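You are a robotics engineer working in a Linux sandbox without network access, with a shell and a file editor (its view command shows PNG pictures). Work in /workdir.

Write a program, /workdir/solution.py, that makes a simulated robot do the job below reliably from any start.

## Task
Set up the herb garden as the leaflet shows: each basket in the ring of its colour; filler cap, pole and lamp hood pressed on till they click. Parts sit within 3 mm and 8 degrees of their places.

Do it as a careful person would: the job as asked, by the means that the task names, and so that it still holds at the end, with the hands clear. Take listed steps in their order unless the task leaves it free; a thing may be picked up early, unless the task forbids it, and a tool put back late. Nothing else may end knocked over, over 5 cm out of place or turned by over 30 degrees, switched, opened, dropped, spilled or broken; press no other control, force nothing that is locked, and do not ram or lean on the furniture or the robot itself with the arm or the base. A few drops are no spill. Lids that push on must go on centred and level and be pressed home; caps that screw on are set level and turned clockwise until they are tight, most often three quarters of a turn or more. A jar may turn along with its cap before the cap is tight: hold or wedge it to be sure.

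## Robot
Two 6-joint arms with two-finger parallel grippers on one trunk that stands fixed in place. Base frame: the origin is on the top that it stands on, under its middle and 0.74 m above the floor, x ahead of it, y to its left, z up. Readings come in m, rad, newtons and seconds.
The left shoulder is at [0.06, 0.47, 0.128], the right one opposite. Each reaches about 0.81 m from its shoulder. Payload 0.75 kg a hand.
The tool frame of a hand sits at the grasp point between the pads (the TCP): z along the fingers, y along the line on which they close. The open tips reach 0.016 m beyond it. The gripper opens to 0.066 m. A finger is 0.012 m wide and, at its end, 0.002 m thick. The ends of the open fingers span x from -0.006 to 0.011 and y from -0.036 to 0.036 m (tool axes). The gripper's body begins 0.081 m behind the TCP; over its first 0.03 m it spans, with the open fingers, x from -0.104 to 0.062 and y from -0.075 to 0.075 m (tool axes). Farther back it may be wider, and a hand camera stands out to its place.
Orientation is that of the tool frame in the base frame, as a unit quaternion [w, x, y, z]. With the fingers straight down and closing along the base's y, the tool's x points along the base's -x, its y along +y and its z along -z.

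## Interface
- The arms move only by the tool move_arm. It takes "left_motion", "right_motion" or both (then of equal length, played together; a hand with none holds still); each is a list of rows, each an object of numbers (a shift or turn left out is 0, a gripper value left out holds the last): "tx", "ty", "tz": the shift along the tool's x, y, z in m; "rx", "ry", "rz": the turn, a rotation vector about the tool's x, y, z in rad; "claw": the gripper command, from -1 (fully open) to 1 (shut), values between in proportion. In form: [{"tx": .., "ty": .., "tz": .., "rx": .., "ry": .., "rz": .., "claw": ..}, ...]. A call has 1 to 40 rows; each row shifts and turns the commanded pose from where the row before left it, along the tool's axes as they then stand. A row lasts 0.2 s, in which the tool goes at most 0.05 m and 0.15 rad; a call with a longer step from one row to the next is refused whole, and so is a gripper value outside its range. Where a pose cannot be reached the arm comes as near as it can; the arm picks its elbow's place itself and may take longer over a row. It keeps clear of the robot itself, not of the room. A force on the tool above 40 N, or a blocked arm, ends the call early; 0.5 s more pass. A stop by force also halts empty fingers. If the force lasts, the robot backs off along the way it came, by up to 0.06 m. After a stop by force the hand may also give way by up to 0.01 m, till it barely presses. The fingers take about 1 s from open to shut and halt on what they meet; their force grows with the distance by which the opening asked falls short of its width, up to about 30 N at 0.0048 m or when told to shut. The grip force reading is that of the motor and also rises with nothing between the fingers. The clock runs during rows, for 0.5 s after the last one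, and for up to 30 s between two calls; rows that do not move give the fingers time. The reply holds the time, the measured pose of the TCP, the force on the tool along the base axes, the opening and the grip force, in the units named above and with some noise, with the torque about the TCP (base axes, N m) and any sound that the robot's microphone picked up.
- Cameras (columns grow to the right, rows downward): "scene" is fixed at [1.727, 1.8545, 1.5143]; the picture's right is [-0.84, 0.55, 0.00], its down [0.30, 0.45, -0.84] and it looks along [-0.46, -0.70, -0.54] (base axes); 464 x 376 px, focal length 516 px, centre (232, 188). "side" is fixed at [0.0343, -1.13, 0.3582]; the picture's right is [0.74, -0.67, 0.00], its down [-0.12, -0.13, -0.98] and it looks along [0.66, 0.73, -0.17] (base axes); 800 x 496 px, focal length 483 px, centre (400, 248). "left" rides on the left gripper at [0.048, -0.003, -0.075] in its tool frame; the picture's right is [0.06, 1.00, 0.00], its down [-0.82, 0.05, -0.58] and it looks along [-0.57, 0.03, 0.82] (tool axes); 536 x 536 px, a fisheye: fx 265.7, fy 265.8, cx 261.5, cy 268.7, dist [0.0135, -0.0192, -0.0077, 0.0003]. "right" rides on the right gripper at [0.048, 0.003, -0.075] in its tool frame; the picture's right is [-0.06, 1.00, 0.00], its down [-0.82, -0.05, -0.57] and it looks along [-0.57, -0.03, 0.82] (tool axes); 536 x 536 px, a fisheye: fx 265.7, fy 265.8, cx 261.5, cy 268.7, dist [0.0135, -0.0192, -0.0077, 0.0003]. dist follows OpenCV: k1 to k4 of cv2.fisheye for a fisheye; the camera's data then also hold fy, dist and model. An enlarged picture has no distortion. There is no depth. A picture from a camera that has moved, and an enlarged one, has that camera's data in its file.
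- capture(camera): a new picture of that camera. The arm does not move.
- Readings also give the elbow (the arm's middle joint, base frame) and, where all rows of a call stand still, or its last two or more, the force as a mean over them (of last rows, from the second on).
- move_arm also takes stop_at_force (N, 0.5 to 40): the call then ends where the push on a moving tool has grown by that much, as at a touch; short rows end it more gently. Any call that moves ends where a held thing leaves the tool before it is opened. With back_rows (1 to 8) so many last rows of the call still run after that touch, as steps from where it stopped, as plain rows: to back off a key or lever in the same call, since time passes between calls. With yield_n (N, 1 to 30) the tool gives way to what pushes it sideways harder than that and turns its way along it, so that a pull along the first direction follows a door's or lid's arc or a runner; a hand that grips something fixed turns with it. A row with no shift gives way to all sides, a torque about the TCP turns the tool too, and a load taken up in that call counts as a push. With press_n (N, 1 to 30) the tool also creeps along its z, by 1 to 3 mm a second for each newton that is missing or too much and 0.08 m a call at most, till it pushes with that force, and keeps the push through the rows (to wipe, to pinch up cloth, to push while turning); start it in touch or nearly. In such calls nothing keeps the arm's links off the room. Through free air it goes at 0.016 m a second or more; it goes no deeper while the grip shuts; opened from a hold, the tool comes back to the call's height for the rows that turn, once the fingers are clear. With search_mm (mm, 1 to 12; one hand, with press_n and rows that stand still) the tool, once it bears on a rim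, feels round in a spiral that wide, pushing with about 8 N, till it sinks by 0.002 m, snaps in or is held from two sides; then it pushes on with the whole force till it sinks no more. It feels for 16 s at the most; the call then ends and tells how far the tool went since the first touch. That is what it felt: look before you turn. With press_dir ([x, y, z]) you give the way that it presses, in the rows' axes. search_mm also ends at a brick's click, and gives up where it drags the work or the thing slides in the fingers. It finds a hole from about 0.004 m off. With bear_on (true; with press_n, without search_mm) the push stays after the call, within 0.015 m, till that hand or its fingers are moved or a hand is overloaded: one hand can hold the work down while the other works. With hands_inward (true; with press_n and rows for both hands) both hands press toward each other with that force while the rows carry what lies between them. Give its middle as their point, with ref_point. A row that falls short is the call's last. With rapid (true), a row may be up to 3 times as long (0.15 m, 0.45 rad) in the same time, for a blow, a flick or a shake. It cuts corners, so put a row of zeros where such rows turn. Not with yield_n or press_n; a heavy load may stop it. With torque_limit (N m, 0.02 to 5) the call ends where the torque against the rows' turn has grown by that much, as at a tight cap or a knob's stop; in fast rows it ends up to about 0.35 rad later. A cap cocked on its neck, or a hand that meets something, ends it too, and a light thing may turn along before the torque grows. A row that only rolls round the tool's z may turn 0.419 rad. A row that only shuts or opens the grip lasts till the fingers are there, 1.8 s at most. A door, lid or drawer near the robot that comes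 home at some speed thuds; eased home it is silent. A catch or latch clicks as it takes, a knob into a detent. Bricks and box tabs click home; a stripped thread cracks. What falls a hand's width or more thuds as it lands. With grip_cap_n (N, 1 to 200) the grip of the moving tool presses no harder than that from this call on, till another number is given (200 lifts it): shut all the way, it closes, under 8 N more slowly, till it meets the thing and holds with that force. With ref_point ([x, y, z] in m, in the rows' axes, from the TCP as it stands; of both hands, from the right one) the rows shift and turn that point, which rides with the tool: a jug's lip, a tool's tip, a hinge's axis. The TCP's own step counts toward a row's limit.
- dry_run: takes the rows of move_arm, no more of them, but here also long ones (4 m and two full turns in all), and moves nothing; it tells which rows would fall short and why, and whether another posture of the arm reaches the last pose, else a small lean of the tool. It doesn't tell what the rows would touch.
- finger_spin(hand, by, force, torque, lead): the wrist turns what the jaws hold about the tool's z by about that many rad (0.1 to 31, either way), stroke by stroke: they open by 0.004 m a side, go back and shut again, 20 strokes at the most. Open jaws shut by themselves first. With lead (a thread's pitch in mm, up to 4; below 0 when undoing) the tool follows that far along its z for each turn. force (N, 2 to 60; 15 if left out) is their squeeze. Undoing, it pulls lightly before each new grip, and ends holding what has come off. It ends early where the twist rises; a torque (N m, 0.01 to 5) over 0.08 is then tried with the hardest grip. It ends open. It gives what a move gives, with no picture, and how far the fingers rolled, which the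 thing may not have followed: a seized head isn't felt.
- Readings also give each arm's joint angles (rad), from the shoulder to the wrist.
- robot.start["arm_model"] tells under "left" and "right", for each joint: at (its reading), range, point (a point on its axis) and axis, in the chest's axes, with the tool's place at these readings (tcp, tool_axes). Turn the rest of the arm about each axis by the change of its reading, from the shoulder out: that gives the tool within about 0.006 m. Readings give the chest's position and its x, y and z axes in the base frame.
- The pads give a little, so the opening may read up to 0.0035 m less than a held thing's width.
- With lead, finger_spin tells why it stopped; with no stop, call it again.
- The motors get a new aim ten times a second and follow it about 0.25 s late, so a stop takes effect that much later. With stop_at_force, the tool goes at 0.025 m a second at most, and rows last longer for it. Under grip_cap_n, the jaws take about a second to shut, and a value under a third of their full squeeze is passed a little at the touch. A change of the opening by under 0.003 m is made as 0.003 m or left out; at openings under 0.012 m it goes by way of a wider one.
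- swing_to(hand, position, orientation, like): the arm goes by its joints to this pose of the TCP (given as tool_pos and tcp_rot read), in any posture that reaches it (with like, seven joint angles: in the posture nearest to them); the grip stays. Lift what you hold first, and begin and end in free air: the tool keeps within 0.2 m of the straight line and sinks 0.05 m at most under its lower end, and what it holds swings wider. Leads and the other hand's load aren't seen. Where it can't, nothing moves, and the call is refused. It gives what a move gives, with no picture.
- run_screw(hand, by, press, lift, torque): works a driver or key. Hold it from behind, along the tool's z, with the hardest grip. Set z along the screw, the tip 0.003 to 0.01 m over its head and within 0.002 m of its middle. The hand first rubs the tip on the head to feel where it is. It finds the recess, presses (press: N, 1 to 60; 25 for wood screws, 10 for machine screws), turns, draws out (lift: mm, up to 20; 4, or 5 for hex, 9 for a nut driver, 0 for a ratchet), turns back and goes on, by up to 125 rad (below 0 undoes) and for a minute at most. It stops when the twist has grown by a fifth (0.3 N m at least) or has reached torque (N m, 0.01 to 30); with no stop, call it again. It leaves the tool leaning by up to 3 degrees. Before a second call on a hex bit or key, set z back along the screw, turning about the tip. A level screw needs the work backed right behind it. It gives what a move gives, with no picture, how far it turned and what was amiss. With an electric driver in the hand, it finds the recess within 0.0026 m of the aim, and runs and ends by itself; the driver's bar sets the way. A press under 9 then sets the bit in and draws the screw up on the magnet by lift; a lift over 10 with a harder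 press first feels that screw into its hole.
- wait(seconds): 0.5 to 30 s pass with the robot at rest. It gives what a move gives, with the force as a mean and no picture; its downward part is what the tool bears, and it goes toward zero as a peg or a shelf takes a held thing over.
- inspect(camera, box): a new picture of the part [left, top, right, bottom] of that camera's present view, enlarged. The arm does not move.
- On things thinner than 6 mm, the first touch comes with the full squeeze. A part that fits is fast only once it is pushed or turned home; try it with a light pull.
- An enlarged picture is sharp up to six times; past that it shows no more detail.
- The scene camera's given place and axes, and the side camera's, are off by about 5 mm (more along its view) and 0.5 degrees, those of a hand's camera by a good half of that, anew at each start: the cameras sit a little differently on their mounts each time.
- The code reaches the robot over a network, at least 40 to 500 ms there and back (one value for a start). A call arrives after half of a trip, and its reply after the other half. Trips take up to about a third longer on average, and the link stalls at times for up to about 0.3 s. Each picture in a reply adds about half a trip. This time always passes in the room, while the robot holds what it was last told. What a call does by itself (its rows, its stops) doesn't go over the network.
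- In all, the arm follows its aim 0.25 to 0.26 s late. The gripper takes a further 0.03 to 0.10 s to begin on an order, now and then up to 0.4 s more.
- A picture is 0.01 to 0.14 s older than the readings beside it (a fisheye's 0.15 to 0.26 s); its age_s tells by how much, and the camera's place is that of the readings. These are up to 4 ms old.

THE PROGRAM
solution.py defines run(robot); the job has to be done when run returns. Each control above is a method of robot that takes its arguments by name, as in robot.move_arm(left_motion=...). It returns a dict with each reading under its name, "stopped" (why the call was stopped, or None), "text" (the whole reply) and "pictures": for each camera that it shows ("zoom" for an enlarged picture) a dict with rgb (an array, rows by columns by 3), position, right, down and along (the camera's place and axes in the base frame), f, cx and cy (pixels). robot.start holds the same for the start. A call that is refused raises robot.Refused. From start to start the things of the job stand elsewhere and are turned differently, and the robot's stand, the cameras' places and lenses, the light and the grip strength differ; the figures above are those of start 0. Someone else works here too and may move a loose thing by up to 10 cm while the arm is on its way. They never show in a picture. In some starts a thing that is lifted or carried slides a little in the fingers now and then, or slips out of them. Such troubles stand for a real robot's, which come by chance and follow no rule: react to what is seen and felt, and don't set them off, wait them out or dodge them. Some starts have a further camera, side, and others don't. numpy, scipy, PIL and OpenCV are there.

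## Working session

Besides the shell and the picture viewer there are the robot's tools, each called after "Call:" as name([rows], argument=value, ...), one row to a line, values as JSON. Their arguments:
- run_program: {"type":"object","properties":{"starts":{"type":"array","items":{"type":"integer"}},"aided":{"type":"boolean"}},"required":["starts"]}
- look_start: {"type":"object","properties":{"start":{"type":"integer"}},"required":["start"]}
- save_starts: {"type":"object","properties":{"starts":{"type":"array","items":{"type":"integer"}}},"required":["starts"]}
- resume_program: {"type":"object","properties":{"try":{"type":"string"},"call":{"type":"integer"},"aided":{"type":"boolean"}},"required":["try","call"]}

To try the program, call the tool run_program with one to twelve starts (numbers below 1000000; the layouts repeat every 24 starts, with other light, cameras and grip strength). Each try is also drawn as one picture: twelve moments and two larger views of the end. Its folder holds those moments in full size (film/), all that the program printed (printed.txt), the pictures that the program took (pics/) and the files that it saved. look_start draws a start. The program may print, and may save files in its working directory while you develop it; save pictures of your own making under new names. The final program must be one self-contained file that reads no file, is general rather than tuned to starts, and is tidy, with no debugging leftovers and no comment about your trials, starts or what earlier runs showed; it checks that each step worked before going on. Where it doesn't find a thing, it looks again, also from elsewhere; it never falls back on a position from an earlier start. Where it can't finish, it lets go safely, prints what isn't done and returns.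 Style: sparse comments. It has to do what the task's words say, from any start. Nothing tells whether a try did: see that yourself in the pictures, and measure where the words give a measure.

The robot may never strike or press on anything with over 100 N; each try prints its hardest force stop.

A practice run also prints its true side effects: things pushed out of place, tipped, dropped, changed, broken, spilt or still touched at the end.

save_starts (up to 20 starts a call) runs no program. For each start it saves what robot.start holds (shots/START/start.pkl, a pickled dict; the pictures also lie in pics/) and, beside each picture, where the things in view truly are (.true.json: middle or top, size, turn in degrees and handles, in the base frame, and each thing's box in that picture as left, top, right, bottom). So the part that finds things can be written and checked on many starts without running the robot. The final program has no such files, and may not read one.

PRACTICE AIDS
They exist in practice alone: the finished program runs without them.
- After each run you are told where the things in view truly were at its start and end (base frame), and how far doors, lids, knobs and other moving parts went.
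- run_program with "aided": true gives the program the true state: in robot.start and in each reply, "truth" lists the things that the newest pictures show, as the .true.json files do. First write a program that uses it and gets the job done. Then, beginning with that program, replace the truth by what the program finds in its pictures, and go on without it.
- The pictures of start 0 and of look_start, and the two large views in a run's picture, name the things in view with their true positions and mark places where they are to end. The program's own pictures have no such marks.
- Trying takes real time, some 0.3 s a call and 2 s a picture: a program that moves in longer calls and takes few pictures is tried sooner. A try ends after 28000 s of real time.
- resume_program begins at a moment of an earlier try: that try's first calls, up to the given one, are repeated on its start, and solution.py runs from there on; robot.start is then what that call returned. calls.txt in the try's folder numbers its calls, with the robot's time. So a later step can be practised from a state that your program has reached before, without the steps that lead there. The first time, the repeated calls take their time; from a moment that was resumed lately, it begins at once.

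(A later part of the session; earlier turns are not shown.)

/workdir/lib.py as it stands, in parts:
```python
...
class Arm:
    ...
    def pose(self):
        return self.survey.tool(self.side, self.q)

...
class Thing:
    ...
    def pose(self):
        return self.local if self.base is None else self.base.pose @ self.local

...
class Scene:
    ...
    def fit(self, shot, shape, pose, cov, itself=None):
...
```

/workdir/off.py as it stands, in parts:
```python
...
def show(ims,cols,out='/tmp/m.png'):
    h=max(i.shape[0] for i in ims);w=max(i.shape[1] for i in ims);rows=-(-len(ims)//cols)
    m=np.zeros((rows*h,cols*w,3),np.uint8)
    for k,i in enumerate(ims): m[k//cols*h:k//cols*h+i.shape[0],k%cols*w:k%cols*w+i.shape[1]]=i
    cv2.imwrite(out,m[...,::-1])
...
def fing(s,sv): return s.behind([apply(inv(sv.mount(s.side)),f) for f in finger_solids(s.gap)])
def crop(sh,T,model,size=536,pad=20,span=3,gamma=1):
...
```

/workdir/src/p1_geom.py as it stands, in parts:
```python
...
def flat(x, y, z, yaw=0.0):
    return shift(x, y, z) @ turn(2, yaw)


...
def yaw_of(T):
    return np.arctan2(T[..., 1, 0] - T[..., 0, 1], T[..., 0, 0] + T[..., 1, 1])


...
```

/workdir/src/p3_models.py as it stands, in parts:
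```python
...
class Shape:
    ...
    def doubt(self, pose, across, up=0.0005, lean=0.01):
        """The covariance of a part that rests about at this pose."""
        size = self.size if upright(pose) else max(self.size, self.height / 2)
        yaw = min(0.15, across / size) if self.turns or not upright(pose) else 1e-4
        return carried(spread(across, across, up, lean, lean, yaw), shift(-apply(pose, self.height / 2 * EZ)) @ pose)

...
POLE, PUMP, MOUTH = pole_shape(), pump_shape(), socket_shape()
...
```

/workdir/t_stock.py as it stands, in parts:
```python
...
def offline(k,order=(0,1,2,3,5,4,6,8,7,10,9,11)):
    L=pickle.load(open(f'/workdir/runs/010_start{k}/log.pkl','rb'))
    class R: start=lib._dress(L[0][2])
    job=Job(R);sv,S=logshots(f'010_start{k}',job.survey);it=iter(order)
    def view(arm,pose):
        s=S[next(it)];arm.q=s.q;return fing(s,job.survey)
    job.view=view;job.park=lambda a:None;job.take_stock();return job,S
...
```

```bash
cd /workdir && cat src/p6_hands.py
```

```text
# ---------------------------------------------------------------- handling the parts

USABLE = -0.002


class Seat:
    """Where a part belongs on its base. It engages at entry above that place and is let go at drop.

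    aside: where the part is held first, for a view of the seat; knob: where it is pressed to click
    """

    def __init__(self, shape, base, local, entry, drop, aside=(0, 0, 0.025), knob=None):
        self.shape, self.base, self.local, self.entry, self.drop = shape, base, local, entry, drop
        self.aside, self.knob = aside, knob
        self.part, self.clicked = None, False

    @property
    def pose(self):
        return self.local if self.base is None else levelled(self.base.pose @ self.local)

    @property
    def done(self):
        return self.part is not None and (self.knob is None or self.clicked)

    def holds(self, pose, across=0.003, up=0.0035):
        M, middle = inv(self.pose) @ pose, self.shape.height / 2 * EZ
        off = apply(M, middle) - middle
        dbg("  holds", (off * 1e3).round(1), lean_of(M), self.shape.twisted(M))  #D
        return norm(off[:2]) < across and abs(off[2]) < up and max(lean_of(M), self.shape.twisted(M)) < np.radians(8)


class Hands(Scene):
    tank = deck = None

    @property
    def garden(self):
        """The part by which the tank, with all that is on it, is best seen."""
        return self.deck if self.deck.base is self.tank else self.tank

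    def track(self, shot, thing, doubt=0.004, share=0.2):
        """Makes sure of a standing thing's place, if that share of it is in view; it may have been moved."""
        pose = thing.steady
        if thing is self.tank:
            thing = self.garden
            pose = levelled(self.tank.pose, 0) @ inv(self.tank.pose) @ thing.pose
        fit = self.fit(shot, thing.shape, pose, thing.shape.doubt(pose, doubt), thing)
        if fit.good and fit.share > 0.6 * share:
            thing.move(fit.pose)
        elif fit.share > share:
            thing.lost = True
            raise Setback(f"the {thing.name} is not where it was")

    def spot(self, shot, thing, cov):
        """Corrects a thing's pose on its base, if it shows about there."""
        fit = self.fit(shot, thing.shape, thing.pose, cov, thing)
        if fit.good:
            thing.put(fit.pose, thing.base)
        return fit.good

    def feel(self, shot, arm):
        """Follows how the load lies in the fingers."""
        thing = arm.load
        pinched = shift(-PINCH) @ arm.hold
        fit = self.fit(shot, thing.shape, arm.pose @ arm.hold, carried(spread(0.001, 0.0005, 0.0005, 0.015, 0.04, 0.015), pinched), thing)
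        if fit.support < 0.8:
            slid = [self.fit(shot, thing.shape, arm.pose @ arm.hold, carried(spread(s, 0.001, s, 0.03, 40 * s, 0.03), pinched), thing)
                    for s in (0.003, 0.007)]
            wide = max(slid, key=lambda f: f.support * f.good)
            if wide.good and wide.support > fit.support + 0.1:
                fit, arm.hold = wide, inv(arm.pose) @ wide.pose
        if fit.good:
            thing.put(fit.pose, arm)

    def ease(self, arm, shape, pose, touch, rise):
        """Rates each grip of a part at this pose, under each spin that leaves the part looking the same."""
        poses = pose @ shape.spins[:, None] @ shape.grips
        score = np.empty(poses.shape[:2])
        for width in set(shape.widths):
            some = shape.widths == width
            score[:, some] = self.comfort(arm, poses[:, some].reshape(-1, 4, 4), opening(width), touch, rise).reshape(len(poses), -1)
        return score

    def grasp(self, arm, thing, k, spin=0):
        grip, width = thing.shape.spins[spin] @ thing.shape.grips[k], thing.shape.widths[k]
        self.make_way(arm)
        self.travel(arm, raised(thing.steady @ grip, HOVER), opening(width))
        shot = arm.look()
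        self.track(shot, thing)
        for other in self.things:
            if other.base is None and other is not thing and norm(other.centre - thing.centre) < 0.13:
                self.track(shot, other, share=0.7)
        arm.trim(raised(thing.steady @ grip, HOVER), PINCH, 0.004)
        arm.glide(thing.steady @ grip, 0.06)
        self.track(arm.look(), thing, 0.002)
        target = thing.steady @ grip
        dbg("  at grasp", (untwist(inv(target) @ arm.pose) * 1e3).round(1), (arm.pose - target)[2, 3] * 1e3)  #D
        if abs((arm.pose - target)[2, 3]) > 0.002:
            arm.glide(target, 0.03)
        arm.trim(target, PINCH, 0.001)
        arm.grip(0, grip_cap_n=thing.shape.squeeze)
        dbg("  gap", arm.gap, width)  #D
        if not max(width - 0.005, 0.001) < arm.gap < width + 0.004:
            thing.lost = True
            raise Setback(f"the {thing.name} is not between the fingers")
        arm.home = Seat(thing.shape, None, thing.steady, 0.025, 0.002)
        arm.load, arm.width = thing, arm.gap
        thing.put(thing.steady, arm)
        thing.local[1, 3] -= apply(thing.local, apply(grip, PINCH))[1]
        arm.hold = thing.local

    def release(self, arm, pose, base=None):
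        thing, arm.load = arm.load, None
        thing.put(pose, base)
        arm.grip(opening(arm.width))
        arm.rise()

    def sight(self, arm, seat, doubt):
        """Looks at the load and at where it is to go; the deck hides the tank from the hand that holds it."""
        shot = arm.look()
        if seat.base and arm.load is self.deck:
            watcher = self.arms["left" if arm.side == "right" else "right"]
            watch = posture(-0.02, -0.22 * SIDE[watcher.side], 0.17, 85 * SIDE[watcher.side], 35)
            self.track(self.view(watcher, shift(self.tank.pose[:3, 3]) @ watch), self.tank, doubt)
        elif seat.base:
            self.track(shot, self.tank, doubt)
            if seat.base.shape in (MOUTH, POLE):
                self.spot(shot, seat.base, seat.base.shape.doubt(seat.base.pose, 0.0015))
        self.feel(shot, arm)

    def place(self, arm, seat):
        thing, spins = arm.load, arm.load.shape.spins
        for attempt in range(3):
            places = raised(seat.pose, seat.drop) @ spins @ inv(thing.local)
            score = self.comfort(arm, places, opening(arm.width), [seat.base or self.deck], seat.entry + 0.01)
            if score.max() < 2 * USABLE:
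                raise Setback(f"the {thing.name} lies badly in the fingers")
            spin = spins[score.argmax()]

            def over(height):
                return raised(seat.pose, height) @ spin @ inv(thing.local)

            self.travel(arm, shift(seat.aside) @ over(seat.entry + 0.005))
            self.sight(arm, seat, 0.005)
            arm.glide(over(seat.entry + 0.005), 0.06)
            self.sight(arm, seat, 0.002)
            arm.trim(over(seat.entry + 0.005), thing.local[:3, 3])
            for _ in range(2):
                high = (thing.pose - seat.pose)[2, 3] - seat.drop
                if high > 0.0015:
                    arm.sink(high)
                dbg("  at place", (untwist(inv(seat.pose @ spin) @ thing.pose) * 1e3).round(1))  #D
            self.feel(arm.look(), arm)
            if seat.holds(thing.pose, 0.006, max(0.6 * seat.entry, 0.006)):
                return self.release(arm, seat.pose, seat.base)
            dbg("BLOCKED", thing.name)  #D
            arm.rise(seat.entry + 0.01)
            self.feel(arm.look(), arm)
        raise Setback(f"the {thing.name} does not go in")

    def carry(self, arm, thing, k, spin, seat):
        dbg("carry", arm.side, thing.name, thing.pose[:3, 3], lean_of(thing.pose), "grip", k, "to", seat.pose[:3, 3])  #D
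        self.grasp(arm, thing, k, spin)
        arm.rise()
        self.feel(arm.look(), arm)
        self.place(arm, seat)

    def sits(self, shot, seat):
        """Whether the shot shows the part in its seat."""
        thing = seat.part
        if thing is not self.deck:
            self.track(shot, self.tank, 0.002)
        fit = self.fit(shot, thing.shape, seat.pose, thing.shape.doubt(seat.pose, 0.0015, 0.001, 0.03), thing)
        return fit.good and seat.holds(fit.pose)

    def confirm(self, arm, seat, shot):
        """Measures a part against its seat; in doubt, from other sides too."""
        if self.sits(shot, seat):
            return
        dbg("DOUBT", seat.part.name)  #D
        for pose in self.vantages(arm, seat.part.centre, 0.17, (0, 0.9, -0.9), (20, 10, 30)):
            if self.sits(self.view(arm, pose), seat):
                return
        thing, seat.part = seat.part, None
        thing.put(thing.pose, None)
        thing.lost = True
        raise Setback(f"the {thing.name} does not sit right")

    def press(self, arm, seat):
        """Pushes a part home with the shut fingertips, harder and harder till it clicks."""
        thing, shot = seat.part, arm.look()
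        self.track(shot, self.tank, 0.002)
        self.spot(shot, thing, thing.shape.doubt(thing.pose, 0.002, 0.2 * seat.entry, 0.03))
        knob = apply(thing.pose, seat.knob)
        thing.put(seat.pose, seat.base)
        if norm((knob - apply(seat.pose, seat.knob))[:2]) > 0.007:
            self.confirm(arm, seat, shot)
            knob = apply(seat.pose, seat.knob)
        headings = yaw_of(seat.pose) + (np.array([0, PI]) if thing is self.pole else np.arange(24) * PI / 12)
        poses = shift(knob) @ pointing(headings) @ shift(-TIP)
        target = poses[self.comfort(arm, poses, 0, [thing], 0.02).argmax()]
        self.travel(arm, raised(target, 0.012), 0)
        arm.grip(0, grip_cap_n=25)
        arm.trim(raised(target, 0.012), TIP, 0.001)
        clicks = arm.clicks
        arm.sink((arm.pose - target)[2, 3])
        for force in (12, 21, 30):
            if arm.clicks == clicks:
                arm.push(force)
        seat.clicked = arm.clicks > clicks
        dbg("PRESSED", thing.name, seat.clicked, (apply(arm.pose, TIP) - apply(seat.pose, seat.knob)) * 1e3)  #D
        arm.rise()
        arm.grip(OPEN)
        if not seat.clicked:
            self.confirm(arm, seat, arm.look())
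            raise Setback(f"the {thing.name} did not click")
        dbg("  sits", self.sits(arm.look(), seat))  #D

    def drag(self, goal, pivot):
        """The left hand slides the tank, taking new hold as often as its reach asks; it is turned at the pivot."""
        arm, tank = self.arms["left"], self.tank
        for _ in range(6):
            way = tank_way(levelled(tank.pose, 0), goal, pivot)
            if len(way) < 3:
                return
            reached = []
            for grip, width in zip(TANK.grips, TANK.widths):
                poses = way @ grip
                fine = (norm(wrist_of("left", poses), axis=1) < REACH - 0.008) & within_limits(arm.joints(poses))
                easy = self.comfort(arm, poses[:1], opening(width), [tank], HOVER)[0]
                by_wall = width < 0.01
                usable = easy > 0.001 and by_wall == (self.garden is tank)
                reached.append((np.argmin(np.r_[fine, False]) * usable, easy - 0.05 * norm(grip[:2, 3])))
            k = max(range(len(reached)), key=reached.__getitem__)
            n = reached[k][0]
            dbg("drag", tank.pose[:2, 3], np.degrees(yaw_of(tank.pose)), "grip", k, TANK.grips[k][:3, 3], np.array(reached[k]), len(way))  #D
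            if n < 2:
                raise Stuck("the tank is out of reach")
            self.grasp(arm, tank, k)
            at = eased(n + 2) * (n - 1)
            poses = np.array([blend(way[int(f)], way[min(int(f) + 1, n - 1)], f % 1) for f in at]) @ inv(way[0]) @ arm.pose
            lead = np.clip(0.2 * wrap(yaw_of(way[n - 1]) - yaw_of(way[0])), -0.07, 0.07)
            poses[:, :3, :3] = (turn(2, lead * np.minimum(at / 6, 1)) @ poses)[:, :3, :3]
            arm.follow(arm.joints(poses), free=False)
            self.release(arm, way[n - 1])
            for pose in self.vantages(arm, tank.pose[:3, 3], 0.3):
                self.track(self.view(arm, pose), tank, 0.008)
        raise Setback("the tank does not come to its place")


def tank_way(start, goal, pivot):
    twisted = wrap(yaw_of(goal) - yaw_of(start))
    stops = [np.r_[start[:2, 3], 0], np.r_[goal[:2, 3], twisted]]
    if norm((stops[1] - stops[0]) / [0.018, 0.018, 0.12]) < 1:
        return start[None]
    if abs(twisted) > 0.4:
        stops[1:1] = np.r_[pivot[:2, 3], 0], np.r_[pivot[:2, 3], twisted]
    legs = [np.linspace(a, b, int(norm((b - a) / [0.008, 0.008, 0.06])) + 1, endpoint=False) for a, b in zip(stops, stops[1:])]
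    return np.array([flat(x, y, 0, yaw_of(start) + a) for x, y, a in np.concatenate(legs + [stops[-1:]])])
```

```bash
cd /workdir && cat src/p7_job.py dev.py build.py t_stock.py
```

```text
# ---------------------------------------------------------------- the job

LOOKOUTS = {"right": [(0.36, -0.36, 0.20, 20, 5), (0.33, -0.25, 0.17, -15, 30), (0.45, -0.27, 0.16, 75, 25),
                      (0.50, -0.20, 0.19, 25, 14), (0.49, -0.30, 0.19, 5, 12), (0.42, -0.08, 0.20, 60, 30)],
            "left": [(0.40, 0.42, 0.24, -8, 12), (0.38, 0.32, 0.19, 35, 25), (0.50, 0.36, 0.22, 5, 15),
                     (0.43, 0.14, 0.23, -40, 10), (0.40, 0.24, 0.20, -70, 30), (0.48, 0.12, 0.17, -15, 25)]}
AREAS = {"right": (np.array([0.5, -0.25]), (0.2, 0.25)), "left": (np.array([0.5, 0.42]), (0.2, 0.22)),
         "middle": (np.array([0.5, 0.1]), (0.15, 0.15))}
STEPS = ("pump", "deck", "baskets", "cones", "domes", "filler cap", "pole", "lamp hood")


class Job(Hands):
    def __init__(self, robot):
        super().__init__(robot)
        self.seats, self.undone = {}, list(STEPS)

    def find_landmark(self, arm, shots, name, shape, area):
        """Finds a large part in one of the shots, or else in further ones, and calibrates by the others."""
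        centre, half = AREAS[area]
        further = (self.view(arm, pose) for aside in (0, -0.1, 0.1)
                   for pose in self.vantages(arm, np.r_[centre + [-0.05, aside], 0], 0.33, (0, 0.7, -0.7)))
        for first in itertools.chain(shots, further):
            thing = self.landmark(first, name, shape, centre, half)
            if thing:
                for shot in shots:
                    if shot is not first:
                        self.learn(shot, thing)
                return thing
        raise Stuck(f"the {name} is not to be seen")

    def take_stock(self):
        left, right = self.arms["left"], self.arms["right"]
        shots = {arm.side: [self.view(arm, posture(*at)) for at in LOOKOUTS[arm.side]] for arm in (right, left)}
        self.park(right)
        for side in SIDE:
            self.learn_fingers(shots[side][0])
        self.deck = self.find_landmark(right, shots["right"][:5], "deck", DECK, "right")
        self.hood = self.find_landmark(left, shots["left"][:3], "lamp hood", HOOD, "left")
        self.tank = self.find_landmark(left, shots["left"][3:], "tank", TANK, "middle")
        self.things = [self.deck, self.hood, self.tank]
        self.learn(shots["right"][5], self.tank)
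        for thing in self.things:
            thing.move(self.survey.mark(thing.mark))
        near = {"right": shots["right"][2:5], "left": shots["left"][:3]}

        def several(name, shape, side, count=1):
            found = self.discover(near[side], shape, *AREAS[side], shape.stances[0])[:count]
            things = [Thing(name, shape, T) for _, T in found]
            while len(things) < count:
                things.append(Thing(name, shape, flat(*AREAS[side][0], 0)))
                things[-1].lost = True
            self.things += things
            return things[0]

        self.baskets = {colour: several(colour + " basket", shape, "right") for colour, shape in BASKETS.items()}
        several("cone", CONE, "right", 5)
        several("pump", PUMP, "left")
        several("dome", DOME, "left", 5)
        self.pole = several("pole", POLE, "left")
        several("filler cap", CAP, "left")

    def lay_out(self):
        """The seats of all parts, and the places at which each arm reaches the tank well."""
        tank, deck = self.tank, self.deck
        mouth, aside = Thing("socket", MOUTH, shift(SOCKET), tank), (0.035, 0, 0.01)
        self.seats = dict(zip(STEPS, [
            [Seat(PUMP, tank, shift(0, 0, 0.004), 0.009, 0.001, (0, 0, 0.09))],
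            [Seat(DECK, tank, shift(0, 0, 0.079), 0.012, 0.0)],
            [Seat(BASKETS[colour], deck, shift(at - 0.034 * EZ), 0.034, 0.002) for colour, at in RINGS.items()],
            [Seat(CONE, basket, shift(0, 0, 0.004), 0.04, 0.012) for basket in self.baskets.values()],
            [Seat(DOME, deck, shift(at), 0.011, 0.0005, (0, 0, 0.03)) for at in RINGS.values()],
            [Seat(CAP, deck, shift(FILLER - 0.008 * EZ), 0.008, 0.001, knob=0.022 * EZ)],
            [Seat(POLE, mouth, shift(0, 0, -0.031), 0.031, 0.002, aside, 0.162 * EZ)],
            [Seat(HOOD, self.pole, shift(0, 0, 0.137), 0.025, 0.002, aside, 0.03 * EZ)]]))
        self.laid = np.concatenate([apply(thing.pose, thing.shape.cloud)[:, :2] for thing in self.things if thing is not tank])
        y = self.laid[:, 1]
        low, high = y[y < tank.pose[1, 3]].max(), y[y > tank.pose[1, 3]].min() - 0.015
        self.stations = {"middle": flat(0.465, (low + high) / 2, 0), "right": flat(0.45, max(0.015, low + 0.09), 0),
                         "left": flat(0.44, min(0.14, high - 0.11), 0)}
        dbg("stations", low, high)  #D

    def seek(self, thing):
        """Looks for a lost thing, standing or toppled: first nearby, then all over the table."""
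        shape, last = thing.shape, np.clip(thing.centre * [1, 1, 0], [0.3, -0.7, 0], [0.62, 0.7, 0])
        stances = shape.stances
        if thing is self.garden:
            stances = [shift(0, 0, thing.pose[2, 3])]
        elif self.garden is self.deck:
            stances = stances + [raised(T, self.deck.pose[2, 3] - TRAY / 2) for T in stances]
        table = sorted(grid([0.33, 0.57], np.arange(-0.6, 0.7, 0.24), [0]), key=lambda at: norm(at - last))
        for turn_away, centre in [(0, last), (0.45, last)] + [(0, at) for at in table]:
            arm = self.arms["left" if centre[1] > 0.03 or thing is self.garden else "right"]
            self.make_way(arm)
            swings = turn_away + np.array([0, 0.9, -0.9])
            shots = [self.view(arm, pose) for pose in self.vantages(arm, centre, 0.29, swings, (15, 25, 35))]
            found = [self.agree(shots, shape, seat.pose, shape.doubt(seat.pose, 0.003, 0.005, 0.15))
                     for seats in self.seats.values() for seat in seats if seat.shape is shape and seat.part is None]
            for stance in stances:
                if max((score for score, _ in found), default=0) < 0.88:
                    area = (self.garden.pose[:2, 3], (0.15, 0.09)) if stance[2, 3] > 0.07 and thing is not self.garden else (centre, (0.14, 0.14))
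                    found += self.discover(shots, shape, *area, stance, 0.01 if thing is self.garden else 0.08)
            score, pose = max(found, key=lambda f: f[0], default=(0, None))
            dbg("SEEK", thing.name, centre, score, pose if pose is None else np.r_[pose[:3, 3], lean_of(pose), yaw_of(pose)])  #D
            if score > 0.7:
                thing.move(pose)
                thing.lost = False
                return
        raise Stuck(f"the {thing.name} is not to be seen")

    def share_tank(self):
        """Both arms take the tank's place, so that they agree on it."""
        tank = self.tank
        tank.mark = self.survey.add_mark(levelled(tank.pose, 0), 0.005, 0.03)
        for side, swings in (("left", (0, -0.7)), ("right", (0, 0.5, -0.4))):
            arm = self.arms[side]
            self.make_way(arm)
            for pose in self.vantages(arm, tank.pose[:3, 3], 0.29, swings):
                self.learn(self.view(arm, pose), tank)

    def choose(self, arm, things, seats):
        """The part, grip, spin and seat to go on with, if this arm has room for any; far seats come first."""
        picks = [self.ease(arm, thing.shape, thing.steady, [thing], HOVER) for thing in things]
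        options = []
        for seat in seats:
            there = self.ease(arm, seat.shape, raised(seat.pose, seat.drop), [seat.base, *things], seat.entry + 0.01).max(0)
            for thing, pick in zip(things, picks):
                if thing.shape is seat.shape:
                    score = np.minimum(pick.max(0), there) + 0.1 * (pick.max(0) + there)
                    k = score.argmax()
                    far = norm(seat.pose[:3, 3] - SHOULDER[arm.side])
                    options.append((score[k] * np.exp(4 * np.sign(score[k]) * (far - 0.6)), (thing, k, pick[:, k].argmax(), seat)))
        score, choice = max(options, key=lambda option: option[0])
        dbg("  choose", arm.side, score)  #D
        return choice if score > USABLE else None

    def restage(self, thing, seat):
        """Puts a part down on the bare table in a way that brings it nearer to its seat."""
        shape, arms = thing.shape, list(self.arms.values())
        taken = np.concatenate([apply(other.pose, other.shape.cloud)[:, :2] for other in self.things if other is not thing])
        margin = max(shape.size, shape.height / 2)
        spots = [at for at in grid(np.arange(0.34, 0.6, 0.06), np.arange(-0.6, 0.7, 0.04))
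                 if norm(self.laid - at, axis=1).min() > margin + 0.04 and norm(taken - at, axis=1).min() > margin + 0.03]
        spots.sort(key=lambda at: norm(at - thing.centre[:2]))
        stops = [flat(*at, -stance_lift(k), yaw) @ stance for at in spots[:24:3] for k, stance in enumerate(shape.stances)
                 if stance[2, 2] > -0.5 for yaw in (np.arange(8) * PI / 4 if k or shape.turns else [0])]
        if not stops:
            raise Stuck(f"there is no room to turn the {thing.name}")
        here = np.array([self.ease(arm, shape, thing.steady, [thing], HOVER) for arm in arms])
        there = np.array([self.ease(arm, shape, raised(seat.pose, seat.drop), [seat.base, thing], seat.entry).max(0) for arm in arms])
        held = np.array([[self.ease(arm, shape, T, [thing], HOVER).max(0) for arm in arms] for T in stops])
        onward = np.minimum(held, there).max((1, 2))
        between = np.minimum(held[:, None], held).max((2, 3))
        onward = np.maximum(onward, np.minimum(between, onward).max(1) - 0.005)
        score = np.minimum(here.max(1), held)
        score = np.minimum(score, onward[:, None, None]) + 0.05 * score
        stop, a, k = np.unravel_index(score.argmax(), score.shape)
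        dbg("RESTAGE", thing.name, score.max(), len(stops), lean_of(stops[stop]))  #D
        if score.max() < 2 * USABLE:
            raise Stuck(f"there is no way to take the {thing.name}")
        self.carry(arms[a], thing, k, here[a, :, k].argmax(), Seat(shape, None, stops[stop], 0.015, 0.001))

    def advance(self, arm, seats):
        """Brings one more part into its seat."""
        empty = [seat for seat in seats if seat.part is None]
        things = [thing for thing in self.things if thing.base is None and any(thing.shape is seat.shape for seat in empty)]
        for thing, seat in itertools.product(things, empty):
            if thing.shape is seat.shape and norm(thing.pose[:3, 3] - seat.pose[:3, 3]) < 0.02 and seat.holds(thing.pose):
                seat.part = thing
                return thing.put(seat.pose, seat.base)
        for arm in sorted(self.arms.values(), key=lambda other: other is not arm):
            choice = self.choose(arm, things, empty)
            if choice:
                thing, _, _, seat = choice
                self.carry(arm, *choice)
                seat.part = thing
                if seat.knob is None:
                    self.confirm(arm, seat, arm.look())
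                return
        self.restage(things[0], next(seat for seat in empty if seat.shape is things[0].shape))

    def recover(self, arm):
        """Empties the hand and takes it clear: a load is put back, one that has slipped out counts as lost."""
        thing = arm.load
        if thing:
            arm.rest(1.0)
            if thing is not self.tank and arm.gap > max(arm.width - 0.005, 0.002):
                with contextlib.suppress(Setback):
                    arm.rise()
                    return self.place(arm, arm.home)
                with contextlib.suppress(Setback):
                    lowest = apply(thing.pose, thing.shape.cloud)[:, 2].min()
                    arm.glide(raised(arm.pose, -lowest), 0.03, free=False, stop_at_force=8)
            thing.lost = True
            self.release(arm, thing.pose)
        elif self.room(arm, arm.pose[None], OPEN)[0] < 0.02:
            arm.grip(opening(arm.gap))
            arm.rise()

    def carry_out(self, step, side, station):
        arm, seats = self.arms[side], self.seats[step]
        for _ in range(len(seats) + 10):
            try:
                for thing in self.things:
                    if thing.lost:
                        self.seek(thing)
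                if all(seat.done for seat in seats):
                    if len(seats) > 1:
                        self.review(arm, seats)
                    return self.undone.remove(step)
                self.drag(self.stations[station], self.stations["middle"])
                if step == "deck":
                    self.share_tank()
                if any(seat.part is None for seat in seats):
                    self.advance(arm, seats)
                else:
                    self.press(arm, seats[0])
            except Setback as setback:
                print(f"Trying again: {setback}.")
                dbg("SETBACK", setback)  #D
                self.clear_hands()
        raise Stuck(f"too many setbacks with the {step}")

    def review(self, arm, seats):
        """Makes sure that no part of a step has been pushed out by a later one."""
        self.make_way(arm)
        for pose in self.vantages(arm, self.deck.centre, 0.24):
            shot = self.view(arm, pose)
            for seat in seats:
                self.confirm(arm, seat, shot)

    def clear_hands(self):
        for arm in self.arms.values():
            with contextlib.suppress(Setback):
                self.recover(arm)

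    def work(self):
        self.take_stock()
        for thing in self.things:
            if thing.lost:
                self.seek(thing)
        self.lay_out()
        self.carry_out("pump", "left", "middle")
        for step in STEPS[1:4]:
            self.carry_out(step, "right", "right")
        for step in STEPS[4:]:
            self.carry_out(step, "left", "left")


def stance_lift(k):
    return TRAY / 2 if k else TRAY


def run(robot):
    job = Job(robot)
    try:
        job.work()
    except (Stuck, Setback, robot.Refused) as trouble:
        print(f"Stopped: {trouble}. Not done: {', '.join(job.undone)}.")
        dbg("STOPPED", trouble)  #D
        job.clear_hands()
    for arm in job.arms.values():
        with contextlib.suppress(Setback, robot.Refused):
            job.park(arm)


# ---------------------------------------------------------------- development harness
import pickle as _pickle, os as _os, time as _time, traceback as _tb, json as _json
np.set_printoptions(linewidth=200, suppress=True, precision=4)


_out = []
LOG = None
_print = print


def dbg(*a):
    _out.append("%4d " % (len(LOG.log) - 1 if LOG else 0) + " ".join(str(x.round(4)) if isinstance(x, np.ndarray) else "%.3g" % x if isinstance(x, float) else str(x) for x in a))
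    if ECHO:
        _print(_out[-1])


ECHO = False
KEPT = None


def keep(shot, fit, thing):
    if KEPT is not None:
        KEPT.append((len(LOG.log) - 1 if LOG else 0, copy.copy(shot), fit, getattr(thing, "shape", thing), getattr(thing, "name", "")))


def _strip(r):
    r = dict(r)
    if r.get("pictures"):
        r["pictures"] = {k: {a: (cv2.imencode(".png", b)[1] if a == "rgb" and b.ndim == 3 else b) for a, b in p.items()}
                         for k, p in r["pictures"].items() if k in ("left", "right", "zoom")}
    r.pop("arm_model", None)
    return r


def _dress(r):
    r = dict(r)
    if r.get("pictures"):
        r["pictures"] = {k: {a: (cv2.imdecode(b, 1) if a == "rgb" else b) for a, b in p.items()} for k, p in r["pictures"].items()}
    return r


class EndOfLog(BaseException):
    pass


class Logged:
    """Logs every call; replays an older log first."""
        pass

    def __init__(self, robot, old=None, upto=None):
        self.live, self.old = robot, (old or [])[:None if upto is None else upto + 1]
        if robot is not None:
            self.Refused = robot.Refused
        self.log = [self.old[0] if old else ("start", {}, _strip(robot.start))]
        self.start = _dress(self.log[0][2])
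        self.last = self.start

    def __getattr__(self, name):
        def call(**kw):
            n = len(self.log)
            if n < len(self.old):
                entry = self.old[n]
                if entry[0] != name:
                    print("REPLAY DIVERGED at", n, entry[0], name)
                    raise EndOfLog()
            elif self.live is None:
                raise EndOfLog()
            else:
                try:
                    entry = (name, kw, _strip(getattr(self.live, name)(**kw)))
                except self.Refused as e:
                    entry = (name, kw, str(e))
            self.log.append(entry)
            if isinstance(entry[2], str):
                dbg("REFUSED", name, entry[2])
                raise self.Refused(entry[2])
            r = entry[2]
            extra = [l for l in r["text"].split("\n") if l.strip() and not l.startswith(("left_", "right_", "clock", "chest", "truth", "left joints allow", "right joints allow"))]
            if name not in ("capture", "inspect") and (extra or r.get("stopped")):
                dbg(name, r.get("stopped"), " | ".join(extra)[:400])
            if "clock" in r:
                self.last = r
            return _dress(r)
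        return call


_main = globals().get("run")


def run(robot):
    global LOG
    LOG = Logged(robot, *((_pickle.load(open(RESUME[0], "rb")), RESUME[1]) if RESUME else ()))
    t0 = _time.process_time()
    try:
        _main(LOG)
    except Exception:
        print(_tb.format_exc()[-600:])
        dbg(_tb.format_exc())
    finally:
        print("cpu", round(_time.process_time() - t0), "calls", len(LOG.log))
        open("dbg.txt", "w").write("\n".join(_out) + "\n")
        _pickle.dump(LOG.log, open("log.pkl", "wb"))


RESUME = None
import glob,sys,re
src=''.join(open(f).read() for f in sorted(glob.glob('/workdir/src/p*.py')))
clean=''.join(l for l in src.splitlines(True) if not l.rstrip().endswith('#D'))
open('/workdir/lib.py','w').write(src+open('/workdir/dev.py').read())
if sys.argv[1:]==['final']: open('/workdir/solution.py','w').write(clean)
elif sys.argv[1:]: open('/workdir/solution.py','w').write(src+''.join(open(f).read() if f.endswith('.py') else '\n'+f+'\n' for f in sys.argv[1:]))
import lib,time,sys
from off import *
def offline(k,order=(0,1,2,3,5,4,6,8,7,10,9,11)):
    L=pickle.load(open(f'/workdir/runs/010_start{k}/log.pkl','rb'))
    class R: start=lib._dress(L[0][2])
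    job=Job(R);sv,S=logshots(f'010_start{k}',job.survey);it=iter(order)
    def view(arm,pose):
        s=S[next(it)];arm.q=s.q;return fing(s,job.survey)
    job.view=view;job.park=lambda a:None;job.take_stock();return job,S
if __name__=='__main__':
  lib.ECHO=len(sys.argv)==2
  for k in map(int,sys.argv[1:]):
    t0=time.time()
    try: job,S=offline(k)
    except Exception as e: print(k,'ERR',repr(e));continue
    tr={x['name']:x for s in S for x in s.truth}
    K=job.tank.pose@shift(0,.0135,0)
    print(k,sum(not t.lost for t in job.things),'%.1fs'%(time.time()-t0),'tank',((K[:2,3]-tr['herb garden tank']['centre'][:2])*1e3).round(1),'deck',((job.deck.pose[:2,3]-tr['grow deck']['centre'][:2])*1e3).round(1),'pole',job.pole.pose[:3,3].round(3),np.degrees(yaw_of(job.pole.pose)).round(),'cap',job.things[-1].pose[:3,3].round(3))
    T=[x['centre'] for s in S for x in s.truth if 'dome' in x['name']];print('   domes',[round(1e3*float(min(norm(d.pose[:2,3]-t[:2]) for t in T)),1) for d in job.things if d.name=='dome'])
    print('   z',np.array([t.pose[2,3]*1e3 for t in job.things]).round(0),'lean %.3f'%max(lean_of(t.pose) for t in job.things))
    pickle.dump((job.survey,job.things),open(f'/tmp/job{k}.pkl','wb'))
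```

```bash
cd /workdir && grep -n "def pole_shape" -A12 old/src_011/p3_models.py; grep -n "def pole_shape" -A12 runs/012_start5/solution.py; cat off.py bench.py rp.py ed.py; ls runs
```

```text
119:def pole_shape():
120-    tenon = np.concatenate([block(0.008, -0.005, 0.005, 0.137, 0.159), block(0.006, -0.003, 0.003, 0.159, 0.162)])
121-    grips = pinches((0, 0, 0.147), 0.016, (90, 270), (0, 5)) + pinches((0, 0, 0.147), 0.01, (0, 180), (0, 5))
122-    return Shape([([block(0.011, -0.007, 0.007, 0, 0.137)], ANY, 110), ([tenon], -BRIGHT, 60)], grips, 40, turns=2)
123-
124-
125-def pump_shape():
126-    solids = [block(0.022, -0.016, 0.016, 0, 0.03, 0.0025, 0.0025), lathe((0.004, 0.03), (0.004, 0.042), n=12)]
127-    grips = pinches((0, 0, 0.0245), 0.032, (0, 180), range(-15, 35, 5)) + pinches((0, 0, 0.0245), 0.044, (90, 270), (0, 10))
128-    return Shape([(solids, -BRIGHT, 100)], grips, 25, (45, 44, 43), turns=2)
129-
130-
131-def round_shape(profiles, tint, height, width, squeeze, paint, tilts, **more):
613:def pole_shape():
614-    tenon = np.concatenate([block(0.008, -0.005, 0.005, 0.137, 0.159), block(0.006, -0.003, 0.003, 0.159, 0.162)])
615-    grips = pinches((0, 0, 0.147), 0.016, (90, 270), (0, 5)) + pinches((0, 0, 0.147), 0.01, (0, 180), (0, 5))
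616-    return Shape([([block(0.011, -0.007, 0.007, 0, 0.137)], ANY, 110), ([tenon], -BRIGHT, 60)], grips, 40, turns=2)
617-
618-
619-def pump_shape():
620-    solids = [block(0.022, -0.016, 0.016, 0, 0.03, 0.0025, 0.0025), lathe((0.004, 0.03), (0.004, 0.042), n=12)]
621-    grips = pinches((0, 0, 0.0245), 0.032, (0, 180), range(-15, 35, 5)) + pinches((0, 0, 0.0245), 0.044, (90, 270), (0, 10))
622-    return Shape([(solids, -BRIGHT, 100)], grips, 25, (45, 44, 43), turns=2)
623-
624-
625-def socket_shape():
from lib import *
import pickle,json,glob
from PIL import Image
np.set_printoptions(linewidth=200,suppress=True)
def show(ims,cols,out='/tmp/m.png'):
    h=max(i.shape[0] for i in ims);w=max(i.shape[1] for i in ims);rows=-(-len(ims)//cols)
    m=np.zeros((rows*h,cols*w,3),np.uint8)
    for k,i in enumerate(ims): m[k//cols*h:k//cols*h+i.shape[0],k%cols*w:k%cols*w+i.shape[1]]=i
    cv2.imwrite(out,m[...,::-1])
def load(run): return pickle.load(open(f'/workdir/runs/{run}/log.pkl','rb'))
def rpose(r,h):
    q=r[h+'_tcp_rot'];T=shift(r[h+'_tool_pos']);T[:3,:3]=Rotation.from_quat([*q[1:],q[0]]).as_matrix();return T
def mounts(s):
    st=pickle.load(open(f'/workdir/shots/{s%24}/start.pkl','rb'))
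    return {h:inv(rpose(st,h))@Shot(st['pictures'][h]).read for h in SIDE}
def mkshot(pic,h,sv,gap=.066):
    s=Shot(pic);s.side=h;s.q=backward(h,s.read@inv(sv.mounts[h]));s.gap=gap
    s.blockers=[apply(inv(sv.mount(h)),f) for f in finger_solids(gap)];return s
def pic(path):
    c=json.load(open(path+'.json'));c={k:np.array(v) if isinstance(v,list) else v for k,v in c.items()};c['rgb']=np.array(Image.open(path+'.png').convert('RGB'));return c
def draw(sh,T,e,scale=1,im=None,col=(255,0,255),all=False,gamma=1):
    if im is None: im=cv2.resize((255*(np.clip(sh.rgb,0,255)/255)**gamma).astype(np.uint8),None,fx=scale,fy=scale,interpolation=cv2.INTER_CUBIC)
    if callable(e): e=e(inv(T)[:3,3])
    P=apply(T,e[:,0] if e.ndim==3 else e)
    if not all: P=P[sh.shows(P)]
    for u in sh.pixels(P)*scale:
        if abs(u).max()<5000: cv2.circle(im,(int(u[0]*16-8),int(u[1]*16-8)),14,col,-1,cv2.LINE_AA,4)
    return im
def rect(sh,T,w,h,res,step=.01,gamma=1):
    "plane z=0 of T (camera frame)"
    A,B=np.meshgrid(np.arange(-w/2,w/2,res)+res/2,np.arange(h/2,-h/2,-res)-res/2)
    im=(255*(np.clip(sh.sample(sh.pixels(apply(T,np.stack([A,B,0*A],-1)))),0,255)/255)**gamma).astype(np.uint8)
    H,W=im.shape[:2]
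    for k in range(-40,41):
        if not step: break
        x=int(round(W/2+k*step/res));y=int(round(H/2+k*step/res));col=(255,0,0) if k%5==0 else (0,255,255)
        if 0<=x<W: im[::6,x]=col
        if 0<=y<H: im[y,::6]=col
    return im
def logshots(run,sv=None):
    L=pickle.load(open(f'/workdir/runs/{run}/log.pkl','rb'))
    def dress(p): return {a:(cv2.imdecode(b,1) if a=='rgb' else b) for a,b in p.items()}
    st=dict(L[0][2]);st['pictures']={k:dress(p) for k,p in st['pictures'].items()}
    if sv is None: sv=Survey({h:mount_of(st,h) for h in SIDE})
    class R: start=st
    arms={h:Arm(R,h,sv) for h in SIDE};out=[]
    for n,(name,kw,r) in enumerate(L):
        if isinstance(r,str): continue
        if 'clock' in r:
            for a in arms.values(): a.hear(r)
        if name in('capture','inspect'):
            h=kw['camera'];s=Shot(dress(r['pictures'][h if name=='capture' else 'zoom']));a=arms[h]
            s.side,s.q,s.gap,s.n,s.truth=h,a.q,a.gap,n,r.get('truth');s.other=arms['left' if h=='right' else 'right'].q
            out.append(s)
    return sv,out
def fing(s,sv): return s.behind([apply(inv(sv.mount(s.side)),f) for f in finger_solids(s.gap)])
def crop(sh,T,model,size=536,pad=20,span=3,gamma=1):
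    "enlarged view of a fit: green ok, red off by >1px, blue no edge; picture turned upright"
    e=model(inv(T)[:3,3]);e=e[sh.shows(apply(T,e[:,0]))]
    if len(e)==0: return np.zeros((size,size,3),np.uint8)
    uv=sh.pixels(apply(T,e[:,0]));f,n,ok=sh.measure(T,e,span);r=((f-uv)*n).sum(1)
    c=(uv.min(0)+uv.max(0))/2;w=(uv.max(0)-uv.min(0)).max()+2*pad;k=size/w
    M=np.array([[-k,0,size/2+k*(c[0]-.5)-.5],[0,-k,size/2+k*(c[1]-.5)-.5]])
    im=cv2.warpAffine((255*(np.clip(sh.rgb,0,255)/255)**gamma).astype(np.uint8),M,(size,size),flags=cv2.INTER_CUBIC)
    for u,o,x in zip(uv,ok,r):
        p=size/2-k*(u-c)-.5;cv2.circle(im,(int(p[0]*16),int(p[1]*16)),22,(0,0,255) if not o else (0,255,0) if abs(x)<1 else (255,0,0),-1,cv2.LINE_AA,4)
    return im
def kept(items,cols=4,size=480,**kw):
    ims=[]
    for n,s,f,shape,name in items:
        e=shape.edges(inv(f.T)[:3,3]);e=e[s.unblocked(apply(f.T,e[:,0]))]
        im=crop(s,f.T,lambda eye:e,size,**kw);cv2.putText(im,'%d %s %.2f/%.2f'%(n,name,f.support,f.share),(4,16),0,.55,(255,255,0),2);ims.append(im)
    show(ims,cols)
"""fits(run): every settle() call of a run as (call, shapename, shot, guess, cov, oldfit, camera), in terms of the current lib"""
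import sys,os,pickle,copy
sys.path.insert(0,'/workdir')
import rp,off,lib
from off import np,cv2
def shapes(m):
    d={k:getattr(m,k) for k in 'TANK DECK HOOD POLE PUMP MOUTH CONE DOME CAP'.split()};d.update(m.BASKETS);return d
def fits(run):
    f=f'/tmp/fits_{run}.pkl'
    if not os.path.exists(f):
        out=[];S={}
        def patch(m):
            names={id(v):k for k,v in shapes(m).items()};old=m.Scene.fit
            def fit(self,shot,shape,pose,cov,itself=None):
                r=old(self,shot,shape,pose,cov,itself)
                if itself is not None:
                    n=len(m.LOG.log)-1;cam=self.survey.camera(shot)
                    d={k:v for k,v in shot.__dict__.items() if k not in('rgb','depth','border')}
                    key=(shot.q.tobytes(),shot.side)
                    if key not in S: S[key]=(cv2.imencode('.png',shot.rgb.astype(np.uint8))[1],cv2.imencode('.png',(np.minimum(shot.depth,.255)*1000).astype(np.uint8))[1])
                    out.append(dict(n=n,kind=names[id(shape)],shot=d,key=key,guess=np.linalg.inv(cam)@pose,cov=cov,T=r.T,support=r.support,share=r.share,cam=cam,held=any(a.load is itself for a in self.arms.values())))
                return r
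            m.Scene.fit=fit;m.print=lambda *a:None
        rp.replay(run,patch=patch);pickle.dump((out,S),open(f,'wb'))
    out,S=pickle.load(open(f,'rb'))
    for o in out: o['run']=run;o['img']=S[o['key']]
    return out
def shot(o):
    s=lib.Shot.__new__(lib.Shot);s.__dict__.update(o['shot']);s.rgb=cv2.imdecode(o['img'][0],1).astype(np.float32)
    d=cv2.imdecode(o['img'][1],0);s.depth=np.where(d==255,9,d/1000);return s
def refit(o,shape=None):
    s=shot(o);shape=shape or shapes(lib)[o['kind']];f=lib.settle(s,shape,o['guess'],o['cov']);return (o['n'],s,f,shape,o['kind'])
"""python3 rp.py RUN [calls or name filter] : replays a run with its own (or -lib: the current) code and draws fits"""
import sys,os,types,pickle,glob
sys.path.insert(0,'/workdir')
import off
from off import np
def replay(run,current=False,upto=None,echo=False,patch=None):
    d=f'/workdir/runs/{run}';n=run.split('_')[0]
    src='/workdir/lib.py' if current else (d+'/solution.py' if os.path.exists(d+'/solution.py') else f'/workdir/old/{n}.py')
    m=types.ModuleType('m');exec(compile(open(src).read(),src,'exec'),m.__dict__)
    m.KEPT=[];m.ECHO=echo;m.LOG=m.Logged(None,pickle.load(open(d+'/log.pkl','rb')),upto)
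    if patch: patch(m)
    job=m.Job(m.LOG)
    try: job.work()
    except m.EndOfLog: pass
    except Exception as e: print('ended:',repr(e))
    return m,job
if __name__=='__main__':
    a=sys.argv[2:];cur='-lib' in a;a=[x for x in a if x!='-lib']
    calls=[int(x) for x in a if x.isdigit()];names=[x for x in a if not x.isdigit()]
    m,job=replay(sys.argv[1],cur,max(calls) if calls else None)
    K=[k for k in m.KEPT if (not calls or k[0] in calls) and (not names or any(x in k[4] for x in names))]
    off.kept(K,4 if len(K)<=12 else 6,440 if len(K)<=12 else 300,gamma=.75)
def sub(path, a, b):
    s=open(path).read()
    assert s.count(a)==1, (path,a,s.count(a))
    open(path,'w').write(s.replace(a,b))
003_start0
004_start0
005_start0
006_start0
007_start0
008_start0
008_start1
009_start0
010_start0
010_start2
010_start3
010_start4
010_start5
010_start6
010_start7
010_start8
011_start0
011_start11
011_start5
012_start0
012_start11
012_start2
012_start5
```

```bash
cd /workdir && python3 t_stock.py 0 2>&1 | tail -40
```

```text
   0   fit deck 1 0.713 [-0.1 -0.8  0.2 -2.4 -1.8  2. ]
   0   learn 2.08
   0   fit deck 0.996 0.823 [ 0.1  1.1 -0.2  2.4 -1.  -0. ]
   0   learn 2.12
   0   landmark lamp hood [(1.0, 1.0), (0.86, 1.0), (0.45, 1.0), (0.51, 0.89)]
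   0   fit lamp hood 0.983 0.93 [-0.6 -0.5 -0.2 -8.8  7.2 -1.4]
   0   learn 0.754
   0   fit lamp hood 0.994 0.77 [ 0.4  0.   0.2 -1.8  0.4 -0.6]
   0   learn 0.295
   0   landmark tank [(0.99, 1.0), (0.89, 0.93), (0.55, 0.81), (0.51, 0.81)]
   0   fit tank 0.992 0.871 [ 1.2  0.5 -0.3  1.4 -1.  -0.7]
   0   learn 2.03
   0   fit tank 0.889 0.672 [-0.4  0.4 -0.5  1.8  0.2  0.6]
   0   learn 1.84
   0   fit tank 0.829 0.761 [-19.  -12.7   1.   -3.4  -0.2  -7.5]
   0   learn 2.18
   0   found 0.835 [ 0.6278 -0.223   0.0013] 30.4 0.0123
   0   found 0.843 [ 0.5545 -0.286   0.0034] 23 0.0253
   0   found 0.863 [ 0.6354 -0.3386  0.0025] 0.419 0.0144
   0   found 0.827 [ 0.6193 -0.1059  0.0023] 50.7 0.00479
   0   found 0.936 [ 0.514  -0.1757  0.0024] 62.5 0.0072
   0   found 1 [ 0.5603 -0.344   0.0019] -2.06 0.00709
   0   found 1 [ 0.6308 -0.2809  0.002 ] 16.1 0.00507
   0   found 1 [ 0.5158 -0.108   0.0019] 69.1 0.00353
   0   found 0.95 [ 0.5202 -0.2417  0.0018] 47 0.00562
   0   found 0.729 [ 0.583  -0.1675  0.0028] 24.7 0.00451
   0   found 0.674 [0.4521 0.0138 0.0049] 87.1 0.00258
   0   found 1 [0.4986 0.4587 0.0032] 4.28 0.021
   0   found 0.972 [0.536  0.3029 0.0042] -31.8 0.00519
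   0   found 0.963 [0.5336 0.3781 0.0043] -13.5 0.00489
   0   found 0.938 [0.6075 0.3806 0.0046] -9.03 0.0156
   0   found 0.895 [0.6096 0.3063 0.0053] -23.7 0.0139
   0   found 0.874 [0.6061 0.4561 0.0034] 6.25 0.0109
   0   found 0.737 [0.6032 0.596  0.0061] 45.2 0.000627
   0   found 0.715 [0.5894 0.5811 0.0059] 50.6 0.00159
   0   found 0.692 [0.5323 0.5332 0.0064] 163 0.00621
   0   found 0.822 [0.604  0.5267 0.0023] 41 0.00122
0 21 21.4s tank [-1. -4.] deck [-0.7 -4.3] pole [0.603 0.596 0.006] 45.0 cap [0.604 0.527 0.002]
   domes [4.3, 71.2, 3.7, 3.7, 3.0]
   z [16.  4.  0.  1.  3.  2.  2.  2.  2.  2.  2.  2.  3.  3.  4.  4.  5.  5.  3.  6.  2.] lean 0.025
```

```bash
cd /workdir && cat > a.py <<'E'
from t_stock import *
job,S=offline(0)
job.things=[t for t in job.things if t.name!='pole']
ims=[]
for s in S[6:9]:
    s=fing(s,job.survey)
    best=None
    for yaw in (84,):
        T=flat(.520,.516,.004,np.radians(yaw))
        f=job.fit(s,POLE,T,POLE.doubt(T,.004,.003))
        print(f.support,f.share,f.pose[:3,3],np.degrees(yaw_of(f.pose)))
    ims.append(crop(s,f.T,POLE.edges,520,gamma=.75))
    ims.append(s.rgb.astype(np.uint8)[8:528,8:528])
show(ims[::2]+ims[1::2],3)
E
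python3 a.py
```

```text
0.48 0.37037037037037035 [0.5185 0.5189 0.004 ] 84.27272803874446
0.628099173553719 0.8962962962962963 [0.5215 0.5139 0.0045] 85.71432280667457
0.8601398601398601 1.0 [0.5224 0.5181 0.0058] 87.04977058414143
```

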